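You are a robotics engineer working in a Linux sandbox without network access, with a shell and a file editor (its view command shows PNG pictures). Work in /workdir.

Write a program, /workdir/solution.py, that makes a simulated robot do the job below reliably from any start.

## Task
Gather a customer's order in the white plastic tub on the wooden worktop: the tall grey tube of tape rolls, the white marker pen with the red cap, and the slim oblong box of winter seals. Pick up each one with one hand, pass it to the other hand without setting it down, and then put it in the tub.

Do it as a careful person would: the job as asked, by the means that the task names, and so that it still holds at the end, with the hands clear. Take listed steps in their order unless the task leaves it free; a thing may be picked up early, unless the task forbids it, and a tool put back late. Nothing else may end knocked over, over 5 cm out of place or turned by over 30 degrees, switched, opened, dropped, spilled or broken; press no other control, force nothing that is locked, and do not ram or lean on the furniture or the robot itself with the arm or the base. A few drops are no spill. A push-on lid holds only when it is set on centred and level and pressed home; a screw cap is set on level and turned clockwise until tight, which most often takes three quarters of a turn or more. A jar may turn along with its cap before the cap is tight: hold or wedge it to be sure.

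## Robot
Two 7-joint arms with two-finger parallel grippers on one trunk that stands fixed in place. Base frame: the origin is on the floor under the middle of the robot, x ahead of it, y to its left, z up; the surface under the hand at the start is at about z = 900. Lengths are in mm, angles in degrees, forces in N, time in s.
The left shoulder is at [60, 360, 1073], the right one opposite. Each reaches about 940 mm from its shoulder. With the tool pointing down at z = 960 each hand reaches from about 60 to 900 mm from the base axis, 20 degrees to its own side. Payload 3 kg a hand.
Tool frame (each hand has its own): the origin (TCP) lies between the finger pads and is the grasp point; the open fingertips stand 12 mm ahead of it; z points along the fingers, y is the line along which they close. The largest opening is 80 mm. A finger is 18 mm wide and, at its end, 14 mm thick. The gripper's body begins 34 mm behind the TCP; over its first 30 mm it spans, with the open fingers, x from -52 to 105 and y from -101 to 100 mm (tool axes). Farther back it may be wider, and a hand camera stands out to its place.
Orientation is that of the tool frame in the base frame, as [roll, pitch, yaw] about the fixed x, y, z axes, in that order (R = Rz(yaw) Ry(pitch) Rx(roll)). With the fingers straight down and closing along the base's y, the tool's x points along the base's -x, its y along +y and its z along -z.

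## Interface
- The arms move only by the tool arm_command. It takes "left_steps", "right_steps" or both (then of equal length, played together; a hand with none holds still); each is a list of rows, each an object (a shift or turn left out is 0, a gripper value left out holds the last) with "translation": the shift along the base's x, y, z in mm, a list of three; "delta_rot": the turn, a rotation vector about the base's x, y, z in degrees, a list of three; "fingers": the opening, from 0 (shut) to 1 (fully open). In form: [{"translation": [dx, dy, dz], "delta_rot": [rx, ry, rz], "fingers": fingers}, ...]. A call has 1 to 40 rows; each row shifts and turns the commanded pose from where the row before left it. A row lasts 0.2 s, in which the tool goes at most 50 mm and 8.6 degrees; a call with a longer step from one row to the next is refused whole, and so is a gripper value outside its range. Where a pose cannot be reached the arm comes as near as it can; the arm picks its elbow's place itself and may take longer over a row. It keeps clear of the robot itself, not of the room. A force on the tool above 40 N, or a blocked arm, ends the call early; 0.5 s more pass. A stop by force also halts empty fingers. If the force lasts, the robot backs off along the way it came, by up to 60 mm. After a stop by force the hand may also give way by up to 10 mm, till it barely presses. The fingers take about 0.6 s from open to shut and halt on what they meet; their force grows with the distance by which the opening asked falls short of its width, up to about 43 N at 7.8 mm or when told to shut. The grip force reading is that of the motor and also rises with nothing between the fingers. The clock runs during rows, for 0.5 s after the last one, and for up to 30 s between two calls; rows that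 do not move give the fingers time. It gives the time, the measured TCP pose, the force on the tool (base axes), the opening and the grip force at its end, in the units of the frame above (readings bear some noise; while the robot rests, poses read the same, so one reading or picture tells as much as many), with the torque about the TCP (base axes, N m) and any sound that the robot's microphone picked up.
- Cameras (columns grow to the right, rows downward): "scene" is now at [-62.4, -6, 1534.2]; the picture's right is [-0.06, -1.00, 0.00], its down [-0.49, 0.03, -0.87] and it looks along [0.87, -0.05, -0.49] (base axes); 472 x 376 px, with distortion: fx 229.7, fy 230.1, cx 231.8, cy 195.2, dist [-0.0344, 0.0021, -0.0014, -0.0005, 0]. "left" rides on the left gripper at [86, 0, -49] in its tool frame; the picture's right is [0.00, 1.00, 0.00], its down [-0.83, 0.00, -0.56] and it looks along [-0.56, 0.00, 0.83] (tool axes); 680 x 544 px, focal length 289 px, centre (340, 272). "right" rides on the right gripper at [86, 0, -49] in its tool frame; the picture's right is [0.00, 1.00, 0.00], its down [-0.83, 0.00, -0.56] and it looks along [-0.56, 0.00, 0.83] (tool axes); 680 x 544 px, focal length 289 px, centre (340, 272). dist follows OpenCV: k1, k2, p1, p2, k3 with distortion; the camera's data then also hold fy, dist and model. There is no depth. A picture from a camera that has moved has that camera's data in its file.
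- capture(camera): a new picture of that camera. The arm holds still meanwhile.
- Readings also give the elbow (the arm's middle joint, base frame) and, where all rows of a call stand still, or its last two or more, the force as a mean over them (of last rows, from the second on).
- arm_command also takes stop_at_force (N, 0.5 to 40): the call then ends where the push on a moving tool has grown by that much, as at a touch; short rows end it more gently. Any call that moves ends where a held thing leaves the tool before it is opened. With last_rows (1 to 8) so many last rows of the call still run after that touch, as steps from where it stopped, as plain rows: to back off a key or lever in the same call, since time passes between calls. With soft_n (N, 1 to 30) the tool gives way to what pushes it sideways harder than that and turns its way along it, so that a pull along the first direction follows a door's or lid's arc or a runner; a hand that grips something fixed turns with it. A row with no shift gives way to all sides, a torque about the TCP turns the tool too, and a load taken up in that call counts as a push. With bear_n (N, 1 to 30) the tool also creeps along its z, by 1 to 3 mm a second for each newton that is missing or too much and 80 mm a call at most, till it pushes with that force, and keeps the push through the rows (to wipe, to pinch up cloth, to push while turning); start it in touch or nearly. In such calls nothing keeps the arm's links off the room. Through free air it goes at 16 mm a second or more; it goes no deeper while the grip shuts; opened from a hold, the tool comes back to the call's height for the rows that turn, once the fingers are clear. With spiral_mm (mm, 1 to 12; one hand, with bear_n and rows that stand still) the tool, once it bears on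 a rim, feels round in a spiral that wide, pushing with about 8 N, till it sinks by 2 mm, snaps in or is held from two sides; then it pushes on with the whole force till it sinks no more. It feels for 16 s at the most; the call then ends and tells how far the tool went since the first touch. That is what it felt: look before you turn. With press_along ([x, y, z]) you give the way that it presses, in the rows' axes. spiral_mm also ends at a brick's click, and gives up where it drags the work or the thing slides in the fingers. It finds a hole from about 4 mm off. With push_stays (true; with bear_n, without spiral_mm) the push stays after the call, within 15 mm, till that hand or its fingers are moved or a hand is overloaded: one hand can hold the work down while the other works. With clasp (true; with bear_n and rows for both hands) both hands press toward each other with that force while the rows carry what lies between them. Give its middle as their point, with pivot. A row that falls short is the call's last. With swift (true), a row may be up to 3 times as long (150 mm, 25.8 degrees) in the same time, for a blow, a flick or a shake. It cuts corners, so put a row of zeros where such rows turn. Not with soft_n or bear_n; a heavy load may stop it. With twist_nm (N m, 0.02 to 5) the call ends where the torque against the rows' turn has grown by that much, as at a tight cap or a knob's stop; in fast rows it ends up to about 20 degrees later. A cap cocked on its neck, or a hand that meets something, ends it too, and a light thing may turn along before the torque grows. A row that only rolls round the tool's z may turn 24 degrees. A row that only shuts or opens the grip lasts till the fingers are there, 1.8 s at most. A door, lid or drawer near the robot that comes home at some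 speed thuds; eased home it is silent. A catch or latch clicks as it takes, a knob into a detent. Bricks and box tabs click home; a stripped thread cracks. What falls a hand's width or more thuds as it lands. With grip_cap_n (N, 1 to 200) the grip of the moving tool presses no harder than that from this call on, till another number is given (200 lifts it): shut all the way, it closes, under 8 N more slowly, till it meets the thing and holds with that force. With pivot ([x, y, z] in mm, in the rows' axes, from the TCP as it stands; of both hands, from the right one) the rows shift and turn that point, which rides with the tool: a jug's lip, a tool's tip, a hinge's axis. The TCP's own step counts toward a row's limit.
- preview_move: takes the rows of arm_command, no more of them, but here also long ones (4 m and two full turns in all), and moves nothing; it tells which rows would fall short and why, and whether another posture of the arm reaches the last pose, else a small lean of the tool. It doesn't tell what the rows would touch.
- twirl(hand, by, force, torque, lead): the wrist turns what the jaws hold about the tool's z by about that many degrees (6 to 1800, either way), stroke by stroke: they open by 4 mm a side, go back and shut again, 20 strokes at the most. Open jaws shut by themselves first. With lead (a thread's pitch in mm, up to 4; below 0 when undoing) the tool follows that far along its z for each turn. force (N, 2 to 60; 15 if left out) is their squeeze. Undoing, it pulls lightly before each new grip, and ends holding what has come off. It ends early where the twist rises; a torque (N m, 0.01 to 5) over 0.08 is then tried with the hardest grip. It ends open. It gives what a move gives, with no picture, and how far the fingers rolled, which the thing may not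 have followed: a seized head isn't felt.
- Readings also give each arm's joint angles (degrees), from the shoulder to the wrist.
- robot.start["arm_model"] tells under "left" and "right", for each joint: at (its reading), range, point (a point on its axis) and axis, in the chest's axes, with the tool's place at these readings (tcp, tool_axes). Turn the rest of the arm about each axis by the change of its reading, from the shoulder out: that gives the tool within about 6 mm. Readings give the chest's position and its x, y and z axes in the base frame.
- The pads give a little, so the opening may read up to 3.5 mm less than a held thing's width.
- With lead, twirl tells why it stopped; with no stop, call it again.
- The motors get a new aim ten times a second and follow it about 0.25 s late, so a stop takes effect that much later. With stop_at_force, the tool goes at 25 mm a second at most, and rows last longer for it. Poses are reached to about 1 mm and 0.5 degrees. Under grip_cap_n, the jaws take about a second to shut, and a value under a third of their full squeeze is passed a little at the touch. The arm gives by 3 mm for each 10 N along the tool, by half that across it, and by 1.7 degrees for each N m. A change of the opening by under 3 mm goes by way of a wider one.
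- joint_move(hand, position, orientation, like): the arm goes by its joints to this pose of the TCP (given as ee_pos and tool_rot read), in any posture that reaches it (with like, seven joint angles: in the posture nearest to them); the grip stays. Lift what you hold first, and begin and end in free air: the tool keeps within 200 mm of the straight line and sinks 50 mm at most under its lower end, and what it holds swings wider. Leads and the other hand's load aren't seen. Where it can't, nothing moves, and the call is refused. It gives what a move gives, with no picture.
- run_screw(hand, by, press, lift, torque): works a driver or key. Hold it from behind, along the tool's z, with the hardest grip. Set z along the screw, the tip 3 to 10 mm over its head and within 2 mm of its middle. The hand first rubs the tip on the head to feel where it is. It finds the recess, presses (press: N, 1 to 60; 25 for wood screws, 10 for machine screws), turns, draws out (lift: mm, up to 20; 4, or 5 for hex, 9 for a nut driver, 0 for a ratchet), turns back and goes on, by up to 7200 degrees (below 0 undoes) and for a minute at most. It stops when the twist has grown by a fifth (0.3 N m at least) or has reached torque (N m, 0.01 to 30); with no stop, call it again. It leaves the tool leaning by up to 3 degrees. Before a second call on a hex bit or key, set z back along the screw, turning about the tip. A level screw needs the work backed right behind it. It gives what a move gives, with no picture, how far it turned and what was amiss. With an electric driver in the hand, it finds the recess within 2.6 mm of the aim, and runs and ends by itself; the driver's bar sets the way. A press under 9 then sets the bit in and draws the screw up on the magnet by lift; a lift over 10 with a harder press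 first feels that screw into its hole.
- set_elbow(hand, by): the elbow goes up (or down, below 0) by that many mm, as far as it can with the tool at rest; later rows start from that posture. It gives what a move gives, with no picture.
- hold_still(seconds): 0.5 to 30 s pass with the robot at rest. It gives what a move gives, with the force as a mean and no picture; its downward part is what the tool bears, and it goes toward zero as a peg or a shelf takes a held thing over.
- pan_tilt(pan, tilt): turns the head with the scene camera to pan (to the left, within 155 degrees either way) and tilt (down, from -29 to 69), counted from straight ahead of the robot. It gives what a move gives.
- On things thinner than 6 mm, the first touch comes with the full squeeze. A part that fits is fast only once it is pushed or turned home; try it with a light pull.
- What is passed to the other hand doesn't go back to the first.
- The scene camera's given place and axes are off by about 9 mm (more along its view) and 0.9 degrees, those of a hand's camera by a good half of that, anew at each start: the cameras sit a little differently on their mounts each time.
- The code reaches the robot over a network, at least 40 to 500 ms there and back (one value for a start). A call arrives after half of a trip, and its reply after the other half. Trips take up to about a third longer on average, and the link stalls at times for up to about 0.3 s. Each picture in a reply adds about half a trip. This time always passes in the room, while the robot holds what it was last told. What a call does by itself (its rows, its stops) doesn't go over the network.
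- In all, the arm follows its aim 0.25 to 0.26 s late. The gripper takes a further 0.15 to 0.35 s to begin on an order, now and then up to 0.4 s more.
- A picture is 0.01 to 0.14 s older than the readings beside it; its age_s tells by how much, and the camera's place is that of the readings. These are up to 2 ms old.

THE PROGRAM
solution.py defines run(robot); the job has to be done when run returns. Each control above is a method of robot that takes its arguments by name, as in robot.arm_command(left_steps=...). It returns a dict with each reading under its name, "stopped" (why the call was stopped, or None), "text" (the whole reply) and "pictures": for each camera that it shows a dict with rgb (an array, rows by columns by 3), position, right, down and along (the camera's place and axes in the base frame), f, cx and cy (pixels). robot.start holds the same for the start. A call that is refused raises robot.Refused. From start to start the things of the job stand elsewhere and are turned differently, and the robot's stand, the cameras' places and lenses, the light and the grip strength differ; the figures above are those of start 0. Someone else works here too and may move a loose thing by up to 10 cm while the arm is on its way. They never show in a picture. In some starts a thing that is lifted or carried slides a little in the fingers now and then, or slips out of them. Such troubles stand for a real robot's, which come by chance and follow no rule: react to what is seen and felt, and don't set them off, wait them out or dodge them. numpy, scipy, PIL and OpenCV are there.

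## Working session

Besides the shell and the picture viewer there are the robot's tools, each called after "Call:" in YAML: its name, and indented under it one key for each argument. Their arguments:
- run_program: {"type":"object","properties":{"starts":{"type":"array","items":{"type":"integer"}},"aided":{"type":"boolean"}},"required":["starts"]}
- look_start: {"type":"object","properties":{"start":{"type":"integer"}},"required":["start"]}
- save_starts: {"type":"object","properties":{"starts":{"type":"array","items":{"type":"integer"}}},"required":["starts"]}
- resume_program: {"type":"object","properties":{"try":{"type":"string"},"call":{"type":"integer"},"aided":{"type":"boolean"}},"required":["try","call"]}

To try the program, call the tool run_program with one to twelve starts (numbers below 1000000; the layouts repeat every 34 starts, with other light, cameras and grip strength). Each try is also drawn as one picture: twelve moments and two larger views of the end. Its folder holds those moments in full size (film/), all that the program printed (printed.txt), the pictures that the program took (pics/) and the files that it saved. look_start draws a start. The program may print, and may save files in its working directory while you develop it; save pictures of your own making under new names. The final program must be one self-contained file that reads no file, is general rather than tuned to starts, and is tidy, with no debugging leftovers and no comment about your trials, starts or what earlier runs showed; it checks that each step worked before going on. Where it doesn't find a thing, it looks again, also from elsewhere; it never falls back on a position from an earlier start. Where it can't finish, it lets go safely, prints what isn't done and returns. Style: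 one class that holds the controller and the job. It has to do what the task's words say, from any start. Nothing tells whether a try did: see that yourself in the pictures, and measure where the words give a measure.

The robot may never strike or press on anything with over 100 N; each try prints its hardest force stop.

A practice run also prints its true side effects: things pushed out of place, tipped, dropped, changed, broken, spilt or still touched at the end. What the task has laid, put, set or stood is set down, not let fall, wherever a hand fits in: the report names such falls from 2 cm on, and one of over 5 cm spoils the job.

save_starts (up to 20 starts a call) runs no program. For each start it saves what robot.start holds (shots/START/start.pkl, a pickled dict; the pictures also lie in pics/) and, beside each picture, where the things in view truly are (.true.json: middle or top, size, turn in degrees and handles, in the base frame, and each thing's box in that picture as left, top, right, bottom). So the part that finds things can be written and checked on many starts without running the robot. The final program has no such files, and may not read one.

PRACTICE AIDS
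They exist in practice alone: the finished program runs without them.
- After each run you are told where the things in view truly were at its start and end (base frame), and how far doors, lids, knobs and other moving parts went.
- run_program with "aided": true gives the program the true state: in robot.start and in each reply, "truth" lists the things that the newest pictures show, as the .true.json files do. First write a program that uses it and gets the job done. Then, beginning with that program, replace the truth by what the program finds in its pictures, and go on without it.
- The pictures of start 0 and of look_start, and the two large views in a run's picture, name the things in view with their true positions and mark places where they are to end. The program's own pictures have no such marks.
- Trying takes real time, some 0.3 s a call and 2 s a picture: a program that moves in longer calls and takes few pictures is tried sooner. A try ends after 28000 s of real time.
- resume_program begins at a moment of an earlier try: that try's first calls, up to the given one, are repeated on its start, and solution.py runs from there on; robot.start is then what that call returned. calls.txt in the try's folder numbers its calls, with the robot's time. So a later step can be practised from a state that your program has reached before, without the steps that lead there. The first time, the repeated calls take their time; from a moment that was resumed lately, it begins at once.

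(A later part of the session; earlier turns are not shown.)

```bash
cd /workdir && cat src/4_plan.py
```

```text
    # ------------------------------------------------------------ planning

    def carried(self):
        return self.measured[self.held.hand] @ self.held.pose

    def room(self, points, ignore=None):
        """Distance from points to the wall, the tub and the things at rest."""
        result = self.worktop[1][0] - points[..., 0]
        low = points[..., 2] < RIM + 160
        near, nearest = points[low], result[low]
        for name, pose in self.places.items():
            if name == "tub":
                nearest = np.minimum(nearest, tub_distance(pose, near))
            elif name != ignore:
                nearest = np.minimum(nearest, distance(SHAPES[name], transform(inverse(pose), near)))
        result[low] = nearest
        return result

    def arm_room(self, hand, tools, gap, ignore=None, leeway=1.0):
        """Least clearance of a hand and its arm, and the arm's posture.

        The fingers may come down to the worktop, and their clearance counts `leeway` times.
        """
        arm, local = posture(hand, tools), hand_points(gap)
        points, fingers = transform(tools, local), local[:, 2] > -33.0
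        room = self.room(points, ignore)
        room = np.where(fingers, leeway * room, np.minimum(room, points[..., 2] - TOP))
        links = np.minimum(self.room(arm.balls, ignore), arm.balls[..., 2] - TOP) - arm.radii
        return np.minimum(room.min(axis=-1), links.min(axis=-1)), arm

    def apart(self, hand, tools, gap, others, other_gap):
        """Least distance between the hands, and that between the links of the arms."""
        between = inverse(others) @ tools
        hands = hand_distance(hand_parts(other_gap), transform(between, hand_points(gap))).min(axis=-1)
        arm, other = posture(hand, tools), posture(OTHER[hand], others)
        spans = np.linalg.norm(arm.balls[..., None, :] - other.balls[..., None, :, :], axis=-1)
        links = (spans - arm.radii[:, None] - other.radii).min(axis=(-1, -2))
        for balls, pose in ((arm.balls, others), (other.balls, tools)):
            to_hand = hand_distance(hand_parts(FULL_GAP), transform(inverse(pose), balls)) - arm.radii
            links = np.minimum(links, to_hand.min(axis=-1))
        return hands, links

    def bad_landing(self, points, avoid_tub=True):
        """Cost of the places where a thing would land if it slipped out at these points."""
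        cost = ramp(points[..., 0] - self.worktop[0][0], 190, 60) + (points[..., 2] - TOP) / 120
        if avoid_tub and "tub" in self.places:
            from_tub = np.linalg.norm(points[..., :2] - self.places["tub"][:2, 3], axis=-1)
            cost = cost + 2 * np.minimum(ramp(from_tub, 230, 150), 2)
        return cost

    def plan_grasp(self, name, hand):
        """Chooses how a hand takes a thing off the worktop, near one end of it.

        Where the arm cannot reach otherwise, the hand comes askew and the jaws turn the thing.
        """
        thing, solid = self.places[name], SHAPES[name]
        points = surface(solid, 9.0)
        top = transform(thing, points)[:, 2].max()
        upright = abs(thing[2, 2]) > 0.7
        across = thing[:3, 1] if upright else unit(np.cross(thing[:3, 2], UP))
        width = np.ptp(transform(thing, points) @ across)
        gap = min(width + 40, FULL_GAP)
        on_edge = name == "box" and width < 30
        base = shift(*thing[:3, 3]) @ turn("z", np.degrees(np.arctan2(across[0], -across[1])))
        any_side = upright and name == "tube"
        reach = 0.0 if upright else 30.0 if name == "tube" else solid.half[2] - 26
        tips = hand_points(gap)[hand_points(gap)[:, 2] > 0]

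        def grasps(p):
            heading, along, depth, pitch, roll, skew = p.T
            heading = heading if any_side else 180 * np.round(heading / 180)
            square = base @ turn("z", heading) @ turn("x", 180) @ shift(along * reach)
            tools = square @ turn("z", skew) @ turn("y", pitch) @ turn("x", roll)
            lowest = (transform(tools, tips)[..., 2] - tools[:, 2, 3:]).min(axis=1)
            square[:, 2, 3] = tools[:, 2, 3] = np.maximum(top - depth, TOP + 1.8 - lowest)
            return tools, inverse(square @ turn("y", pitch)) @ thing

        def ease(p):
            _, along, depth, pitch, roll, skew = p.T
            tools, _ = grasps(p)
            arm = posture(hand, tools)
            askew = np.hypot(roll, skew)
            overlap = top - tools[:, 2, 3] - 12 * tools[:, 2, 2]
            lean = 0.0 if upright else -12 * np.sign(along)
            cost = (arm.strain + arm.roll_strain + 0.3 * ramp(np.abs(arm.roll), 0, 150)
                    + ramp(np.abs(pitch - lean), 0, 30) + 10 * ramp(np.abs(pitch), 55, 60)
                    + 2 * ramp(askew, 0, 30 if on_edge else 12) + 10 * ramp(askew, 42, 46)
                    + 2 * ramp(overlap, min(top - TOP - 3, 32), min(top - TOP - 6.5, 20))
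                    + ramp(depth, 22, 24))
            if not upright:
                cost += 2 * ramp(np.abs(along), 0.95, 0.5) + 2 * ramp(np.abs(along), 1.0, 1.3)
            return cost

        def cost(p):
            tools, _ = grasps(p)
            way = tools[:, None] @ shift(z=np.array([0.0, -25.0, -HOVER]))
            room, arm = self.arm_room(hand, way, gap, ignore=name)
            local = transform(inverse(way[:, :2]) @ thing, points)
            parts = hand_parts(gap)
            jaws = hand_distance(parts[:4], local).min(axis=(1, 2))
            palm = hand_distance(parts[4:], local[:, 0]).min(axis=1)
            return (ease(p) + arm.strain[:, 2] + arm.roll_strain[:, 2] + tight(room.min(axis=1), 22, 6)
                    + tight(jaws, min((gap - width) / 2 - 2, 10), 3) + tight(palm, 8, 3))

        guesses = self.rng.uniform((-180, -1.2, 10, -55, -42, -30), (180, 1.2, 22, 55, 42, 30), (9000, 6))
        guesses[::2, 4:] *= self.rng.uniform(0, 0.4, (4500, 1))
        best, least = minimise(cost, promising(ease, guesses, 700), self.rng, rounds=6, count=120)
        tools, holds = grasps(best[None])
        return SimpleNamespace(name=name, hand=hand, tool=tools[0], hold=holds[0], gap=gap, width=width, cost=least)

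    def put_cost(self, name, hand, things, holds, easing):
        """Cost of setting a thing down in the tub at these poses, and the tool's ways down to them.

        On the way down the thing leans towards the hand by up to `easing` more, to spare the reach.
        """
        solid = SHAPES[name]
        foot = things @ shift(z=solid.half[2])
        axis = unit(np.cross(foot[:, :3, 3] - SHOULDER[hand], UP))
        way = np.stack([lowered(turned(foot, spin(axis * (easing * share)[:, None])) @ shift(z=-solid.half[2]),
                                solid, FLOOR + share * (RIM + 22 - FLOOR)) for share in (1.0, 0.7, 0.35, 0.0)], axis=1)
        load = self.room(transform(way[:, 1:], surface(solid, 12.0 if name == "pen" else 18.0)), name).min(axis=-1)
        way = way @ inverse(holds)[:, None]
        tools, width = way[:, -1], 2 * solid.half[1]
        closed, arm = self.arm_room(hand, way[:, 1:], width, name, 1.8)
        away = moved(tools, 25 * unit(UP - tools[:, :3, 2]))
        opened, _ = self.arm_room(hand, np.stack([tools, away], axis=1), width + RELEASE, name, 1.8)
        hover = posture(hand, way[:, 0])
        return (tight(np.minimum(closed.min(axis=1), opened.min(axis=1)), 16, 5)
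                + tight(load[:, :2].min(axis=1), 11, 4) + tight(load[:, 2], 7 if name == "pen" else 11, 3)
                + hover.strain + hover.roll_strain + arm.strain[:, 0] / 2), way

    def plan_put(self, name, hand, hold=None, like=None):
        """Chooses where a thing is set down in the tub and, unless given, how the hand holds it.

        Tube and box are stood on end, the tube far off; the pen is leant into a corner.
        With `like`, an earlier plan is adjusted where that will do.
        """
        solid, tub = SHAPES[name], self.places["tub"]
        outward = unit((tub[:3, 3] - SHOULDER[hand]) * (1, 1, 0))
        bearing = np.degrees(np.arctan2(outward[1], outward[0]))
        corners, sparse = corners_of(solid), surface(solid, 45.0)
        diagonals = DIAGONALS[:, :2] @ tub[:2, :2].T

        def puts(p):
            x, y, lean_x, lean_y, heading, angle, depth, _ = p.T
            offset = -16 * np.sin(np.radians(angle)) * (name == "box")
            holds = turn("y", angle) @ shift(-offset, 0, solid.half[2] - depth)
            if hold is not None:
                holds = np.broadcast_to(hold, holds.shape)
            things = (shift(tub[0, 3] + x, tub[1, 3] + y) @ spin(np.c_[-lean_y, lean_x, 0 * x])
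                      @ turn("z", bearing + heading) @ turn("y", 180) @ shift(z=-solid.half[2]))
            return lowered(things, solid, FLOOR), holds

        def ease(p):
            foot, lean, (angle, depth, easing) = p[:, :2], p[:, 2:4], p.T[5:]
            things, holds = puts(p)
            tools, tilt = things @ inverse(holds), np.linalg.norm(lean, axis=1)
            arm = posture(hand, tools)
            cost = arm.strain + arm.roll_strain + 0.3 * ramp(np.abs(arm.roll), 0, 150) + ramp(np.abs(easing), 0, 25)
            cost += tight(-beyond_wall(tub, (things @ shift(z=solid.half[2]))[:, :3, 3]), 14, 8) + ramp(tilt, 40, 43)
            if name == "tube":
                cost += 2 * ramp(tilt, 0, 8) + 10 * ramp(tilt, 11, 13) + 2.5 - foot @ outward[:2] / 25
            elif name == "pen":
                amiss = (ramp(np.linalg.norm(foot[:, None] - PEN_FOOT * diagonals, axis=-1), 2, 10)
                         + ramp(np.linalg.norm(lean[:, None] - PEN_LEAN * diagonals, axis=-1), 1, 4)).min(axis=1)
                cost += 10 * amiss / (amiss + 10)
            else:
                edgewise, flatwise = np.degrees(np.arcsin(np.abs(things[:, 2, :2]))).T
                cost += ramp(edgewise, 2, 16) + ramp(flatwise, 0, 4)
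            for spot in self.blocked:
                cost += 3 * ramp(np.linalg.norm(tools[:, :2, 3] - spot, axis=1), 50, 15)
            if hold is None:
                cost += ramp(angle, 0, 45) + ramp(angle, 0, -25) + 10 * ramp(np.abs(angle), 58, 62)
                cost += ramp(depth, 18, 10) + ramp(depth, 18, 20) + 10 * ramp(depth, 7, 5)
            return cost

        def rough(p):
            things, holds = puts(p)
            load = self.room(transform(things, sparse), name).min(axis=1)
            body = self.room(transform(things @ inverse(holds), hand_points(20.0)[::5]), name).min(axis=1)
            return ease(p) + tight(load, 8, -2) + tight(body, 16, 2)

        def cost(p):
            things, holds = puts(p)
            palm = hand_distance(hand_parts(FULL_GAP)[4:], transform(holds, corners)).min(axis=1)
            return ease(p) + tight(palm, 9, 4) * (hold is None) + self.put_cost(name, hand, things, holds, p[:, 7])[0]

        def plan(guesses, cost):
            best, least = minimise(cost, guesses, self.rng, rounds=9, count=100)
            things, holds = puts(best[None])
            _, way = self.put_cost(name, hand, things, holds, best[None, 7])
            return SimpleNamespace(thing=things[0], hold=holds[0], way=way[0], choice=best, cost=least)

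        if like is not None:
            spread = np.array([6.0, 6, 3, 3, 5, 1, 1, 3])
            adjusted = plan(like.choice + self.rng.normal(size=(100, 8)) * spread,
                            lambda p: cost(p) + 0.05 * np.sum(((p - like.choice) / spread) ** 2, axis=1))
            if adjusted.cost < min(like.cost + 4, INFEASIBLE):
                return adjusted
        count = 24000
        guesses = self.rng.uniform((-90, -90, -6, -6, -180, -50, 8, 0), (90, 90, 6, 6, 180, 58, 19, 25), (count, 8))
        guesses[::2, 4] *= 0.3
        if name != "tube":
            along = np.radians(bearing + guesses[:, 4:5] - (0, 90))
            guesses[:, 2:4] = 0.3 * guesses[:, 2:4] + np.cos(along) * 35 * self.rng.uniform(-1, 1, (count, 1)) ** 3
        if name == "pen":
            corner = diagonals[self.rng.integers(4, size=count // 2)]
            guesses[:count // 2, :4] = np.c_[PEN_FOOT * corner, PEN_LEAN * corner] + self.rng.normal(size=(count // 2, 4)) * (3, 3, 1.5, 1.5)
        things, holds = puts(guesses)
        strain = np.maximum(posture(hand, things @ inverse(holds)).strain, 10) + self.rng.uniform(size=count)
        return plan(promising(rough, guesses[np.argsort(strain)[:count // 2]], 500), cost)

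    def plan_packing(self, name):
        """Chooses a grasp for one hand and a put for the other, leaving room for the things to come."""
        tub, trial = self.places["tub"], copy(self)

        def effort(grasp):
            beyond_tub = SIDE[grasp.hand] * (grasp.tool - tub)[1, 3] < 0
            return grasp.cost + beyond_tub + 15 * (self.givers.get(grasp.name, grasp.hand) != grasp.hand)

        trial.places, grasps = dict(self.places), []
        for each in sorted(ORDER, key=lambda each: each != name):
            if each in self.places and each not in self.packed:
                both = [trial.plan_grasp(each, hand) for hand in OTHER]
                grasps.append([grasp for grasp in both if effort(grasp) < min(map(effort, both)) + 12])
                del trial.places[each]
        choices, best = sorted(product(*grasps), key=lambda choice: sum(map(effort, choice))), None
        for attempt, choice in enumerate(islice(cycle(choices), 3 * len(choices))):
            trial.places, puts = dict(self.places), []
            for grasp in choice:
                puts.append(trial.plan_put(grasp.name, OTHER[grasp.hand]))
                trial.places[grasp.name] = settled(grasp.name, puts[-1].thing, tub)
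            total = sum(map(effort, choice)) + puts[0].cost + sum(min(put.cost, 40) for put in puts[1:])
            if best is None or total < best.total:
                best = SimpleNamespace(total=total, grasp=choice[0], puts=puts)
            if max(put.cost for put in best.puts) < 5 + 0.6 * attempt:
                break
        return best.grasp, best.puts[0]

    def plan_pass(self, hold, gap):
        """Chooses where the hands meet, and how the taker comes at the free end to get `hold`."""
        name, giver = self.held.name, self.held.hand
        taker, solid = OTHER[giver], SHAPES[name]
        if self.held.pose[:3, 3] @ self.held.pose[:3, 2] > 0:
            self.held.pose = self.held.pose @ turn("y", 180)  # the free end is the one at -z
        release = min(self.gap[giver] + RELEASE, FULL_GAP)
        rolls = np.arange(0.0, 361.0, 180.0 if name == "box" else 10.0)
        grips = turn("z", rolls) @ inverse(hold)
        between = self.held.pose @ grips
        way = np.stack([between, between @ shift(z=-25.0), shift(z=25.0) @ between], axis=1)
        crowding = tight(hand_distance(hand_parts(release), transform(way, hand_points(gap))).min(axis=(1, 2)), 30, 8)
        points = surface(solid, 26.0)
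        towards = -90.0 * SIDE[taker]

        def meetings(p):
            x, y, z, heading, pitch, roll, relative = p.T
            things = shift(x, y, z) @ turn("z", towards + heading) @ turn("y", 90 + pitch) @ turn("z", roll)
            k = np.round(relative % 360 / rolls[1]).astype(int)
            return things, things @ inverse(self.held.pose), things @ grips[k], k

        def ease(p):
            things, givers, takers, k = meetings(p)
            cost = crowding[k] + 1.5 * self.bad_landing(things[:, :3, 3])
            for hand, tools, weight in ((giver, givers, 2.0), (taker, takers, 0.8)):
                arm = posture(hand, tools)
                sight = unit(things[:, :3, 3] - transform(tools, CAMERA_AT[None])[:, 0])
                cost += arm.strain + arm.roll_strain + 0.3 * ramp(np.abs(arm.roll), 0, 150)
                cost += weight * np.minimum(ramp(sight[:, 2], -0.75, -0.3), 2)
                ground = things[:, 0, 3] + sight[:, 0] * (things[:, 2, 3] - TOP) / np.maximum(-sight[:, 2], 0.3)
                cost += weight * np.minimum(ramp(ground - self.worktop[0][0], 120, 20), 2)
            return cost + np.linalg.norm(rotvec_between(self.tool[giver], givers), axis=1) / 200

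        def cost(p):
            things, givers, takers, _ = meetings(p)
            load = transform(things, points)
            least = np.minimum(self.room(load), load[..., 2] - TOP).min(axis=1)
            total = ease(p)
            for hand, tools, opening in ((giver, givers, release), (taker, takers, gap)):
                room, arm = self.arm_room(hand, tools[:, None] @ shift(z=np.array([0.0, -HOVER])), opening)
                least = np.minimum(least, room.min(axis=1))
                total += (arm.strain + arm.roll_strain)[:, 1] / 2
            links = self.apart(taker, takers, gap, givers, release)[1]
            below = np.c_[things[:, :2, 3], np.full(len(p), TOP + 10)]
            return total + tight(least, 45, 15) + tight(links, 50, 15) + ramp(self.room(below), 100, 40).clip(0, 2)

        near = self.worktop[0][0]
        guesses = self.rng.uniform((near + 60, -330, TOP + 80, -70, -55, -180, 0),
                                   (near + 300, 330, TOP + 300, 70, 55, 180, 360), (20000, 7))
        best, least = minimise(cost, promising(ease, guesses, 300), self.rng, rounds=8, count=100)
        _, givers, takers, k = meetings(best[None])
        return SimpleNamespace(giver=givers[0], taker=takers[0], grip=grips[k[0]], cost=least)

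    def plan_aside(self):
        """Chooses a tool pose at which the carried thing rests on a free part of the worktop."""
        hand, hold, solid = self.held.hand, self.held.pose, SHAPES[self.held.name]
        down = turn("y", 180)
        axis = (down @ hold)[:3, 2]
        level = turned(down, spin(swing(axis, np.sign(axis[2]) * UP if abs(axis[2]) > 0.6 else unit(axis * (1, 1, 0)))))
        (near, right), (_, left) = self.worktop
        x, y, heading = self.rng.uniform((near + 90, right + 150, -180), (near + 350, left - 150, 180), (1500, 3)).T
        things = lowered(shift(x, y) @ turn("z", heading) @ level @ hold, solid, TOP)
        tools = things @ inverse(hold)
        room, arm = self.arm_room(hand, tools, FULL_GAP)
        around = self.room(transform(things, corners_of(solid))).min(axis=1)
        return tools[np.argmin(arm.strain + arm.roll_strain + tight(room, 30, 8) + ramp(around, 140, 50)
                               + self.bad_landing(things[:, :3, 3]) + ramp(SIDE[hand] * y, 0, -200))]

    def plan_view(self, hand, side):
        """Chooses a tool pose whose camera looks steeply into the tub from one side."""
        middle = np.r_[self.places["tub"][:2, 3], FLOOR]
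        x, y, z, heading, pitch = self.rng.uniform((-260, 0, 200, -90, -40), (60, 160, 360, 90, 20), (3000, 5)).T
        tools = shift(*(middle + np.c_[x, side * y, z]).T) @ turn("z", heading) @ turn("y", 180 + pitch)
        sight = unit(middle - transform(tools, CAMERA_AT[None])[:, 0])
        room, arm = self.arm_room(hand, tools, FULL_GAP)
        aim = dot(sight, tools[:, :3, :3] @ CAMERA_ALONG)[:, 0]
        return tools[np.argmin(arm.strain + arm.roll_strain + tight(room, 60, 25) + ramp(aim, 0.97, 0.9)
                               + ramp(sight[:, 2], -0.97, -0.85) + ramp(side * sight[:, 1], -0.25, -0.1))]

    def plan_path(self, hand, goal, gap):
        """A clear way to a pose: away from the start, across while turning, and in to the goal."""
        start, other = self.tool[hand], OTHER[hand]
        first = posture(hand, start).roll
        first += 360 * np.round((self.joints[hand][6] - first) / 360)
        last = posture(hand, goal).roll
        tilt = swing(start[:3, 2], goal[:3, 2])
        load = np.empty((0, 3))
        if self.carries(hand):
            load = transform(self.held.pose, surface(SHAPES[self.held.name], 18.0))

        def paths(p, ends, middle):
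            vias = []
            for pose, (rise, draw, back) in ((start, np.abs(p.T[:3])), (goal, np.abs(p.T[3:]))):
                inward = unit((SHOULDER[hand] - pose[:3, 3]) * (1, 1, 0))
                vias.append(pose[:3, 3] + np.outer(rise, UP) + np.outer(draw, inward) - np.outer(back, pose[:3, 2]))
            few, many = np.arange(1, ends + 1) / ends, np.arange(1, middle + 1) / middle
            legs = ((start[:3, 3], vias[0], np.r_[0, few]), (vias[0], vias[1], many), (vias[1], goal[:3, 3], few))
            points = np.concatenate([np.reshape(a, (-1, 1, 3)) + (b - a)[:, None] * t[:, None] for a, b, t in legs], 1)
            share = np.r_[np.zeros(ends + 1), many, np.ones(ends)]
            tools = moved(spin(np.outer(share, tilt)) @ moved(start, -start[:3, 3]), points)
            roll = np.unwrap(posture(hand, tools).roll, period=360)
            roll += first - roll[:, :1]
            extra = first + share * (last - first) - roll
            extra -= extra[:, :1]
            return tools @ turn("z", -SIDE[hand] * extra)

        def rooms(tools):
            room, arm = self.arm_room(hand, tools, gap)
            points = transform(tools, np.vstack([hand_points(gap)[:40], load]))
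            room = np.minimum(room, np.minimum(self.room(points), points[..., 2] - TOP).min(axis=-1))
            room = np.minimum(room, np.minimum(*self.apart(hand, tools, gap, self.measured[other], self.gap[other])))
            if len(load):
                local = transform(inverse(self.measured[other]) @ tools, load)
                room = np.minimum(room, hand_distance(hand_parts(self.gap[other]), local).min(axis=-1))
            elif self.held:
                local = transform(inverse(self.carried()) @ tools, hand_points(gap))
                room = np.minimum(room, distance(SHAPES[self.held.name], local).min(axis=-1))
            return room, arm.strain

        def cost(p):
            tools = paths(p, 2, 12)
            room, strain = rooms(tools)
            wanted = np.minimum(room[:, [0, -1]].min(axis=1), 30.0)
            total = np.linalg.norm(np.diff(tools[..., :3, 3], axis=1), axis=-1).sum(axis=1) / 250
            total += 3 * ramp(room, 45, 15).clip(0, 3).mean(axis=1) + 3 * ramp(room.min(axis=1) - wanted, -2, -10)
            total += np.maximum(strain.max(axis=1) - strain[:, [0, -1]].max(axis=1), 0)
            if len(load):
                total += self.bad_landing((tools @ self.held.pose)[..., :3, 3], not self.held.passed).mean(axis=1)
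            return total

        guesses = self.rng.uniform(0, 1, (50, 6)) ** 3 * (220, 160, 120, 220, 160, 120)
        guesses[0] = 0
        best, _ = minimise(cost, guesses, self.rng, rounds=2, count=25)
        tools = paths(best[None], 3, 24)
        room, _ = rooms(tools)
        if room.min() < min(room[0, 0] - 3, room[0, -1] - 3, 8):
            raise RuntimeError(f"no clear way for the {hand} hand")
        return list(tools[0, 1:])
```

```bash
cd /workdir && cat src/5_move.py && cat dev/build.py dev/hooks.py && ls runs dev
```

```text
    # ------------------------------------------------------------ moving

    def rows(self, hand, poses, step, angle=7.5):
        """Rows of arm_command along poses, and the pose at which each ends."""
        rows, ends, now = [], [], self.tool[hand]
        for pose, following in zip(poses, list(poses[1:]) + [None]):
            if following is not None and close(now, following, step, angle):
                continue
            offset, rotvec = (pose - now)[:3, 3], rotvec_between(now, pose)
            count = int(max(np.linalg.norm(offset) / step, np.linalg.norm(rotvec) / angle)) + 1
            for k in range(1, count + 1):
                rows.append({"translation": (offset / count).tolist(), "delta_rot": (rotvec / count).tolist()})
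                ends.append(moved(turned(now, spin(rotvec * k / count)), offset * k / count))
            now = pose
        return rows, ends

    def command(self, hand, rows, end, **options):
        """Runs rows; tells whether they ran to their end. Raises if the carried thing is gone."""
        reply = self.robot.arm_command(**{f"{hand}_steps": rows}, **options)
        stopped = reply["stopped"]
        if stopped and self.held and "left the tool" in stopped:
            reply = self.robot.hold_still(seconds=0.5)
        self.read(reply)
        arrived = close(self.measured[hand], end, 5.0, 2.0) and not stopped
        self.tool[hand] = end if arrived else self.measured[hand]
        if self.held and self.gap[self.held.hand] < 8:
            name, self.held = self.held.name, None
            raise RuntimeError(f"the {name} slipped out")
        return not stopped

    def follow(self, hand, poses, step=40.0, gap=None, **options):
        """Moves along poses; tells whether nothing stopped the hand."""
        rows, ends = self.rows(hand, poses, step)
        if gap is not None:
            rows[0]["fingers"] = gap / FULL_GAP
        for k in range(0, len(rows), 40):
            if not self.command(hand, rows[k:k + 40], ends[k:k + 40][-1], **options):
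                return False
        return True

    def feel(self, hand, poses, step=5.0):
        """Moves slowly along poses, and stops at a touch."""
        return self.follow(hand, poses, step, stop_at_force=4.0)

    def trim(self, hand, goal):
        """Takes out the small error that is left at the end of a move."""
        error = (goal - self.measured[hand])[:3, 3]
        if np.linalg.norm(error) > 0.8:
            self.follow(hand, [moved(self.tool[hand], error)])

    def set_gap(self, hand, gap):
        self.command(hand, [{"fingers": min(gap / FULL_GAP, 1.0)}], self.tool[hand])

    def reachable(self, hand, poses):
        rows, _ = self.rows(hand, poses, 150.0, 16.0)
        return "fall short" not in self.robot.preview_move(**{f"{hand}_steps": rows[:40]})["text"]

    def travel(self, hand, goal, gap=None):
        """Goes to a pose through free air; empty jaws open to `gap` on the way."""
        gap, step = (None, 32.0) if self.carries(hand) else (gap, 48.0)
        for _ in range(3):
            if close(self.measured[hand], goal, 4.0, 2.0):
                break
            path = self.plan_path(hand, goal, max(gap or 0.0, self.gap[hand]))
            if self.reachable(hand, path):
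                self.follow(hand, path, step, gap)
            self.raise_elbow(hand)
        if not close(self.measured[hand], goal, 8.0, 4.0):
            raise RuntimeError(f"the {hand} hand cannot get where it should")
        if gap is not None and abs(gap - self.gap[hand]) > 3:
            self.set_gap(hand, gap)

    def raise_elbow(self, hand):
        """Brings an elbow that has swung aside back to the top, where the plans expect it."""
        astray = posture(hand, self.measured[hand]).balls[0] - self.elbow[hand]
        if np.linalg.norm(astray) > 70 and astray[2] > 8:
            self.read(self.robot.set_elbow(hand=hand, by=float(astray[2])))

    def unwind(self, hand):
        """High up in free air, undoes a twist of the upper arm against the shoulder."""
        third, fourth = self.joints[hand][2:4]
        if abs(third) > 45 and not self.carries(hand):
            pose = self.measured[hand]
            self.read(self.robot.joint_move(
                hand=hand, position=pose[:3, 3].tolist(),
                orientation=Rotation.from_matrix(pose[:3, :3]).as_euler("xyz", True).tolist(),
                like=[0.0, 5.0, 0.0, fourth, 0.0, 90.0, float(posture(hand, pose).roll)]))
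            self.tool[hand] = self.measured[hand]

    def touch_down(self, hand, goal):
        """Lowers the carried thing the last bit to a goal until it bears on what is under it."""
        self.feel(hand, [moved(goal, -8 * UP)], 2.0)
        for _ in range(4):
            self.command(hand, [{"translation": [0, 0, -0.7]}] + 3 * [{"translation": [0, 0, 0]}],
                         moved(self.tool[hand], -0.7 * UP))
            if self.force[hand][2] > 1.5:
                break

    def let_go(self, hand):
        """Opens the jaws and draws them off the thing."""
        self.held = None
        self.set_gap(hand, self.gap[hand] + RELEASE)
        clear = moved(self.tool[hand], 40 * unit(UP - self.tool[hand][:3, 2]))
        self.follow(hand, [clear], 8.0)
        self.follow(hand, [moved(clear, 50 * unit(UP - 0.5 * clear[:3, 2]))], 25.0)

    def set_down(self):
        """Lowers the carried thing straight onto what is under it, and lets go."""
        hand = self.held.hand
        goal = lowered(self.carried(), SHAPES[self.held.name], TOP) @ inverse(self.held.pose)
        if goal[2, 3] + 10 > self.tool[hand][2, 3] or self.feel(hand, [moved(goal, 10 * UP)]):
            self.touch_down(hand, goal)
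        self.let_go(hand)

    def side_pose(self, hand, x, y, z, heading=0.0):
        """A pose with the fingers down, given for the left hand and mirrored for the right."""
        return shift(x, SIDE[hand] * y, z) @ turn("z", SIDE[hand] * heading) @ turn("y", 180)

    def park(self, hand):
        self.travel(hand, self.side_pose(hand, 610, 520, TOP + 350), FULL_GAP)
        self.unwind(hand)

    def spread_hands(self, *spot):
        """Takes each hand to its own side, first the one that reaches farther across."""
        for hand in sorted(OTHER, key=lambda hand: SIDE[hand] * self.measured[hand][1, 3]):
            self.travel(hand, self.side_pose(hand, *spot), FULL_GAP)

    def watch_tub(self, hand, way):
        """Puts the free hand where it sees into the tub and is clear of the other's way."""
        x, y = self.places["tub"][0, 3], SIDE[hand] * self.places["tub"][1, 3]
        for aside, ahead in product((270, 330, 390, 450), np.minimum(x - 60, (660, 600, 540))):
            pose = self.side_pose(hand, ahead, y + aside, TOP + 350, np.degrees(np.arctan2(-aside, x - ahead)))
            room = np.min(self.apart(OTHER[hand], way, FULL_GAP, pose, FULL_GAP))
            if room > 50 and posture(hand, pose).strain < 0.7:
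                self.travel(hand, pose, FULL_GAP)
                return
import glob,sys
src=''.join(open(f).read() for f in sorted(glob.glob('/workdir/src/*.py')))
open('/workdir/dev/prog.py','w').write(src)
if len(sys.argv)>1:
    if sys.argv[1]=='dev': src+=open('/workdir/dev/hooks.py').read()
    open('/workdir/solution.py','w').write(src)


# ================= development hooks =================
import pickle, time, traceback
from copy import deepcopy
np.set_printoptions(suppress=True, precision=1, linewidth=200)
NM = {'tape tube': 'tube', 'white tub': 'tub', 'marker pen': 'pen', 'half-size winter seal box': 'box'}


class Spy:
    def __init__(s, robot):
        s.r, s.Refused, s.start, s.time, s.truth, s.npic, s.last = robot, robot.Refused, robot.start, 0, {}, 0, robot.start
        s.note(robot.start); s.calls = 0; s.joints = []

    def note(s, r):
        s.time = r.get('time', s.time)
        s.seen = {NM[t['name']]: t for t in r.get('truth') or [] if t['name'] in NM}
        s.truth.update(s.seen)

    def __getattr__(s, k):
        def f(**kw):
            r = getattr(s.r, k)(**kw); s.calls += 1
            if k == 'capture':
                s.note(r); s.npic += 1
            elif k == 'preview_move':
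                if 'fall short' in r['text']: log('PREVIEW', r['text'][:400])
            else:
                s.time = r.get('time', s.time); s.last = r
                for h in OTHER:
                    if h + '_steps' in kw or kw.get('hand') == h:
                        s.joints.append((h, r[h + '_ee_pos'], r[h + '_tool_rot'], r[h + '_joint angles'], r[h + '_elbow']))
                if k in ('set_elbow', 'joint_move'): log(k, kw.get('hand'), kw.get('by'), r[kw['hand'] + '_joint angles'])
                if r['stopped']: log('STOP', r['stopped'][:110], [r[h + '_ft_force'] for h in OTHER if h + '_steps' in kw])
            return r
        return f


LOG = []
def log(*a):
    LOG.append(f'{SPY.time:6.1f} c{SPY.calls:<3} ' + ' '.join(str(x) for x in a))
    open('log.txt', 'a').write(LOG[-1] + '\n')


class Dev(OrderPacker):
    shots = []

    def err(s, name, pose):
        t = SPY.truth.get(name)
        if not t: return ''
        d = pose[:3, 3] - t['centre']
        if name == 'tub': d[2] = 0; e = (np.degrees(np.arctan2(pose[1, 0], pose[0, 0])) - t['yaw'] + 45) % 90 - 45
        elif name == 'tube': e = np.degrees(np.arccos(abs(pose[2, 2]))) - min(t['tilt'], 180 - t['tilt'])
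        else: e = (np.degrees(np.arctan2(pose[1, 2], pose[0, 2])) - t['yaw'] + 90) % 180 - 90
        return f'err {d} {e:.0f}' + (' BIG' if np.linalg.norm(d) > 7 else '')

    def view_of(s, hand, picture):
        v = super().view_of(hand, picture)
        v.id = len(s.shots)
        s.shots.append(dict(hand=hand, picture={k: (cv2.imencode('.png', x)[1] if k == 'rgb' else x) for k, x in picture.items()}, truth=deepcopy(SPY.truth),
                            state=s.state()))
        return v

    def state(s):
        return deepcopy({k: x for k, x in s.__dict__.items() if k not in ('robot', 'rng', 'events')})

    def event(s, kind, views, **kw):
        s.events.append(dict(kind=kind, views=[v.id for v in views], state=s.state(), truth=deepcopy(SPY.truth), **kw))

    def calibrate(s, hand, picture):
        super().calibrate(hand, picture)
        if hand not in s.mount: log('CALIBRATION FAILED', hand)

    def search(s, name, views, around=None):
        s.event('search', views, name=name, around=around); s.quiet = True
        f = super().search(name, views, around); s.quiet = False
        s.events[-1]['fit'] = f
        log('search' if around is None else '  near', name, [v.id for v in views], *((f'q{f.quality:.2f} s{f.seen:.2f}', f.pose[:3, 3], s.err(name, f.pose)) if f else ('none',)))
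        return f

    def search_tub(s, name, views, *a):
        s.event('search_tub', views, name=name, args=a); s.quiet = True
        f = super().search_tub(name, views, *a); s.quiet = False
        s.events[-1]['fit'] = f
        t = SPY.truth.get(name, {})
        log('in tub', name, [v.id for v in views], *((f'q{f.quality:.2f} s{f.seen:.2f}', f.pose[:3, 3], s.err(name, f.pose)) if f else ('none',)), t.get('tilt'), t.get('foot_top_z'))
        return f

    def recheck(s, views):
        s.event('recheck', views); return super().recheck(views)

    def measure_hold(s, views):
        s.event('hold', views); b = s.held.pose
        r = super().measure_hold(views)
        s.events[-1]['pose'] = s.carried()
        d = s.held.pose @ inverse(b)
        log('hold', r, 'change', d[:3, 3], rotvec_between(np.eye(4), d))
        return r

    quiet = False
    def fit(s, name, views, *a, **k):
        f = super().fit(name, views, *a, **k)
        if not s.quiet: log('  fit', name, [v.id for v in views], f'q{f.quality:.2f} s{f.seen:.2f}', s.err(name, f.pose))
        return f

    def plan_grasp(s, name, hand):
        g = super().plan_grasp(name, hand)
        log('plan_grasp' if s is MAIN else '    try grasp', name, hand, f'{g.cost:.1f}', g.tool[:3, 3], 'z', g.tool[:3, 2] * 100); return g

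    def plan_put(s, name, hand, *a, **k):
        g = super().plan_put(name, hand, *a, **k)
        log('plan_put' if s is MAIN else '    try put', name, hand, f'{g.cost:.1f}', g.choice); return g

    def plan_packing(s, name):
        g, p = super().plan_packing(name)
        log('packing', name, g.hand, f'{g.cost:.1f} {p.cost:.1f}', p.choice); return g, p

    def plan_pass(s, *a):
        g = super().plan_pass(*a)
        log('plan_pass', f'{g.cost:.1f}', g.giver[:3, 3], g.giver[:3, 2] * 100, g.taker[:3, 3], g.taker[:3, 2] * 100); return g

    def set_gap(s, hand, gap):
        try: super().set_gap(hand, gap)
        finally: log('gap', hand, f'{gap:.0f} ->', s.gap[hand], 'F', SPY.last[hand + '_ft_force'], 'at', s.measured[hand][:3, 3])


def staged(k):
    def f(s, *a, **kw):
        log('==', k, *[x for x in a if isinstance(x, (str, tuple))])
        try: return getattr(OrderPacker, k)(s, *a, **kw)
        except Exception as e:
            log('!!', k, repr(e)); raise
    return f
for k in ('survey', 'pick', 'hand_over', 'put', 'set_aside', 'look_into_tub', 'set_down', 'check_result'):
    if hasattr(OrderPacker, k): setattr(Dev, k, staged(k))


def run(robot):
    global SPY, MAIN
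    SPY = Spy(robot); Dev.shots = []
    MAIN = P = Dev(SPY); P.events = []
    try:
        P.do_job()
    except Exception:
        print(traceback.format_exc()[-900:]); log(traceback.format_exc())
    finally:
        pickle.dump(dict(shots=Dev.shots, events=P.events, joints=SPY.joints), open('dump.pkl', 'wb'))
        print('time', SPY.time, 'pics', SPY.npic, 'calls', SPY.calls, 'cpu', round(time.process_time()))
dev:
F.npy
build.py
cam.py
chroma.py
f1.txt
f2.txt
fake.py
fake_all.txt
hooks.py
joints.py
pads.py
penprof.py
prof.py
prog.py
replay.py
t23.py
t_hold.py
t_start.py
t_tub.py
t_watch.py
wood.py
zoom.py

runs:
003_start0
004_start16
005_start50
005_start84
006_start84
007_start16
007_start17
007_start19
007_start22
007_start5
007_start50
008_start16
008_start17
008_start22
008_start50
009_start23
009_start28
009_start29
009_start7
009_start9
010_start23
011_start23
012_start21
012_start25
012_start28
012_start29
012_start7
012_start9
```

```bash
cd /workdir && grep -h "search" runs/012_*/log.txt runs/009_*/log.txt runs/008_*/log.txt | grep -v none | awk '{print $3,$4,$7,$8,$9,$10,$11,$12,$13,$14,$15,$16,$17}' | sort | head -120; cat dev/replay.py dev/t_hold.py
```

```text
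search box q0.52 s1.00 [ 864. -154.3 930. ] err [-2. -2.3 0.
search box q0.55 s1.00 [761.5 -35.6 909. ] err [ 8.5 -2.6 0.
search box q0.64 s1.00 [ 700.3 -200.2 930. ] err [-2.7 0.8 0.
search box q0.75 s1.00 [ 922.5 -335. 930. ] err [-2.5 -2. 0.
search box q0.76 s1.00 [ 679.1 -145.2 930. ] err [-0.9 -0.2 0.
search box q0.77 s0.86 [ 658.2 -216.4 930. ] err [-3.8 -0.4 0.
search box q0.81 s1.00 [ 959.1 -219.9 930. ] err [ 0.1 -1.9
search box q0.82 s0.90 [ 694.9 -146.3 930. ] err [-0.1 -0.3 0.
search box q0.82 s0.92 [ 955.9 -330.2 930. ] err [0.9 0.8 0.
search box q0.84 s1.00 [ 681.1 -145.2 930. ] err [ 1.1 -0.2
search box q0.86 s1.00 [ 918.3 -225.7 930. ] err [-2.7 -0.7 0.
search pen q0.40 s0.41 [944.3 485.7 909. ] err [239.3 134.7 -28. ]
search pen q0.41 s0.40 [944.2 486.2 909. ] err [239.2 135.2 -28. ]
search pen q0.41 s0.41 [943.9 488.1 909. ] err [238.9 137.1 -28. ]
search pen q0.41 s0.42 [944.7 486. 909. ] err [239.7 135. -28. ]
search pen q0.42 s0.39 [943.4 483.2 909. ] err [238.4 132.2 -28. ]
search pen q0.57 s1.00 [ 577.5 -106.9 909. ] err [-0.5 0.1 0.
search pen q0.68 s1.00 [ 548. -227. 909.] err [-2. -2. 0.] -1
search pen q0.74 s1.00 [665.4 -28. 909. ] err [ 4.4 -3. 1.
search pen q0.76 s1.00 [696.1 2.1 909. ] err [ 4.1 -1.9 0.
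search pen q0.79 s1.00 [616.4 123.1 909. ] err [-1.6 2.1 0. ]
search pen q0.84 s1.00 [746.5 -30.7 909. ] err [ 1.5 -0.7 0.
search pen q0.86 s1.00 [613.4 -99.1 909. ] err [ 4.4 -1.1 0.
search pen q0.86 s1.00 [621.2 -98.2 909. ] err [ 4.2 -1.2 0.
search pen q0.87 s1.00 [618. -98.2 909. ] err [ 5. -1.2 0.
search pen q0.87 s1.00 [618.5 -97.7 909. ] err [ 3.5 -1.7 0.
search pen q0.87 s1.00 [692.2 3.9 909. ] err [ 0.2 -0.1 0.
search pen q0.89 s1.00 [556.6 -15. 909. ] err [ 1.6 -0. 0.
search pen q0.89 s1.00 [627.2 -8.1 909. ] err [-3.8 -2.1 0. ]
search pen q0.90 s0.82 [513.5 139.7 909. ] err [-1.5 -1.3 0. ]
search pen q0.93 s1.00 [596.3 240.9 909. ] err [-2.7 -1.1 0. ]
search tub q0.59 s0.71 [ 909. 171. 1008.] err [ 0. -1. 0.]
search tub q0.63 s0.73 [ 917.4 229.1 1008. ] err [-4.6 0.1 0.
search tub q0.76 s0.73 [ 739.7 370.9 1008. ] err [-1.3 -0.1 0.
search tub q0.76 s0.78 [ 881.1 221.9 1008. ] err [-1.9 -1.1 0.
search tub q0.80 s0.86 [ 858.2 271.2 1008. ] err [-0.8 0.2 0.
search tub q0.84 s0.63 [ 615.1 327.8 1008. ] err [ 1.1 -1.2
search tub q0.87 s0.85 [ 794.2 329.6 1008. ] err [-3.8 -1.4 0.
search tub q0.89 s0.68 [ 607.8 288.9 1008. ] err [ 0.8 -1.1
search tub q0.89 s1.00 [ 773.6 124.1 1008. ] err [-0.4 0.1 0.
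search tub q0.95 s0.68 [ 606.9 289.9 1008. ] err [-0.1 -0.1 0.
search tube q0.37 s0.28 [1096.6 -538.4 926. ] err [ 316.6 -940.4 -67.
search tube q0.37 s0.29 [1097. -542.5 926. ] err [ 317. -944.5 -67.
search tube q0.37 s0.30 [1098.3 -539.6 926. ] err [ 318.3 -941.6 -67.
search tube q0.37 s0.31 [1096.5 -533.1 926. ] err [ 316.5 -935.1 -67.
search tube q0.39 s0.28 [1097.2 -541.7 926. ] err [ 317.2 -943.7 -67.
search tube q0.41 s0.34 [904.5 463.4 926. ] err [124.5 61.4 -67. ]
search tube q0.41 s0.91 [ 639.2 -226.6 989. ] err [-0.8 -0.6 0.
search tube q0.43 s0.34 [906.5 475.2 926. ] err [126.5 73.2 -67. ]
search tube q0.44 s0.38 [906. 471.3 926. ] err [126. 69.3 -67. ]
search tube q0.45 s0.37 [905.8 473.1 926. ] err [125.8 71.1 -67. ]
search tube q0.48 s0.34 [901.5 440.9 926. ] err [122.5 38.9 -67. ]
search tube q0.48 s0.38 [902.7 441.3 926. ] err [122.7 39.3 -67. ]
search tube q0.48 s0.42 [903.1 442.1 926. ] err [123.1 40.1 -67. ]
search tube q0.49 s0.96 [ 578.5 -135.8 989. ] err [-2.5 0.2 0.
search tube q0.53 s0.72 [ 617.8 -292. 989. ] err [-0.2 1. 0.
search tube q0.53 s0.82 [ 632.3 -241.5 989. ] err [-0.7 0.5 0.
search tube q0.57 s0.82 [ 541.4 -197.4 989. ] err [-1.6 -0.4 0.
search tube q0.60 s0.80 [ 742.7 -341.4 989. ] err [ 1.7 -0.4
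search tube q0.60 s0.96 [ 627.7 -193.1 989. ] err [-0.3 -0.1 0.
search tube q0.62 s0.74 [ 618.6 -293.1 989. ] err [ 0.6 -0.1
search tube q0.65 s1.00 [773.1 -61.2 989. ] err [-0.9 -1.2 0. ]
search tube q0.67 s0.96 [715.8 -5.5 989. ] err [-1.2 -0.5 0. ]
search tube q0.68 s1.00 [735.7 -73.3 989. ] err [-0.3 -0.3 0. ]
import sys,pickle,types,glob
from copy import deepcopy
sys.path.insert(0,'/workdir/dev')
from prog import *
np.set_printoptions(suppress=True,precision=1,linewidth=200)
def load(run):
    run=glob.glob(f'/workdir/runs/*{run}*')[-1] if '/' not in run else run
    return pickle.load(open(run+'/dump.pkl','rb'))
def packer(state):
    P=OrderPacker.__new__(OrderPacker); P.__dict__.update(deepcopy(state)); P.rng=np.random.default_rng(0); return P
def view(D,i):
    s=D['shots'][i]; P=packer(s['state']); pic=dict(s['picture']); pic['rgb']=cv2.imdecode(pic['rgb'],1)
    v=P.view_of(s['hand'],pic); v.rgb=pic['rgb']; return v
def draw(img,v,name,pose,col):
    u,w,d=project(v,transform(pose,corners_of(SHAPES[name])))
    if (d>5).all(): cv2.polylines(img,[cv2.convexHull(np.c_[u,w].astype(np.int32))],True,col,1)
def sheet(imgs,path,cols=2,scale=1):
    imgs=list(imgs)
    while len(imgs)%cols: imgs.append(np.zeros_like(imgs[0]))
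    im=np.vstack([np.hstack(imgs[k:k+cols]) for k in range(0,len(imgs),cols)])
    cv2.imwrite(path,cv2.resize(im,None,fx=scale,fy=scale,interpolation=cv2.INTER_AREA)[...,::-1])
if __name__=='__main__':
    D=load(sys.argv[1]); out=[]
    for i in map(int,sys.argv[2:]):
        v=view(D,i); img=v.rgb.copy(); st=D['shots'][i]['state']
        for n,p in st['places'].items(): draw(img,v,n,p,(0,200,255))
        for e in D['events']:
            if i in e['views']:
                if e.get('fit'): draw(img,v,e['name'],e['fit'].pose,(0,255,0))
                if 'pose' in e: draw(img,v,e['state']['held'].name,e['pose'],(255,0,255))
        cv2.putText(img,str(i),(5,20),0,0.7,(255,255,0),2); out.append(img)
    n=len(out); sheet(out,'/workdir/pics/replay.png',cols=2 if n<5 else 3,scale=1 if n<5 else 0.7)
"""re-run measure_hold on all recorded events, against the truth"""
from replay import *
import time,os
for run in sorted(sum((glob.glob(f'/workdir/runs/{p}*') for p in sys.argv[1:]),[])):
    D=load(run); out=[]
    for e in D['events']:
        if e['kind']!='hold': continue
        if os.environ.get('N') and e['state']['held'].name!=os.environ['N']: continue
        P=packer(e['state']); vs=[view(D,i) for i in e['views']]; n=P.held.name
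        fits=[]; f0=P.fit
        def fit(*a,**k):
            f=f0(*a,**k); fits.append(f); return f
        P.fit=fit
        t0=time.time(); ok=P.measure_hold(vs); t=e['truth'].get(n)
        if not t: continue
        err=lambda p: np.linalg.norm(p[:3,3]-t['centre'])
        E=err(P.carried())
        out.append(E)
        if E>5 or not ok: print(run[-12:],e['views'],n,ok,f'E{E:.0f} old{err(e["pose"]):.0f}',[f'q{f.quality:.2f} m{f.merit:.2f} s{f.seen:.2f} e{err(f.pose):.0f}' for f in fits],P.carried()[:3,3]-t['centre'])
    print(run,len(out),'mean',np.mean(out).round(1),np.array(out),flush=True)
```

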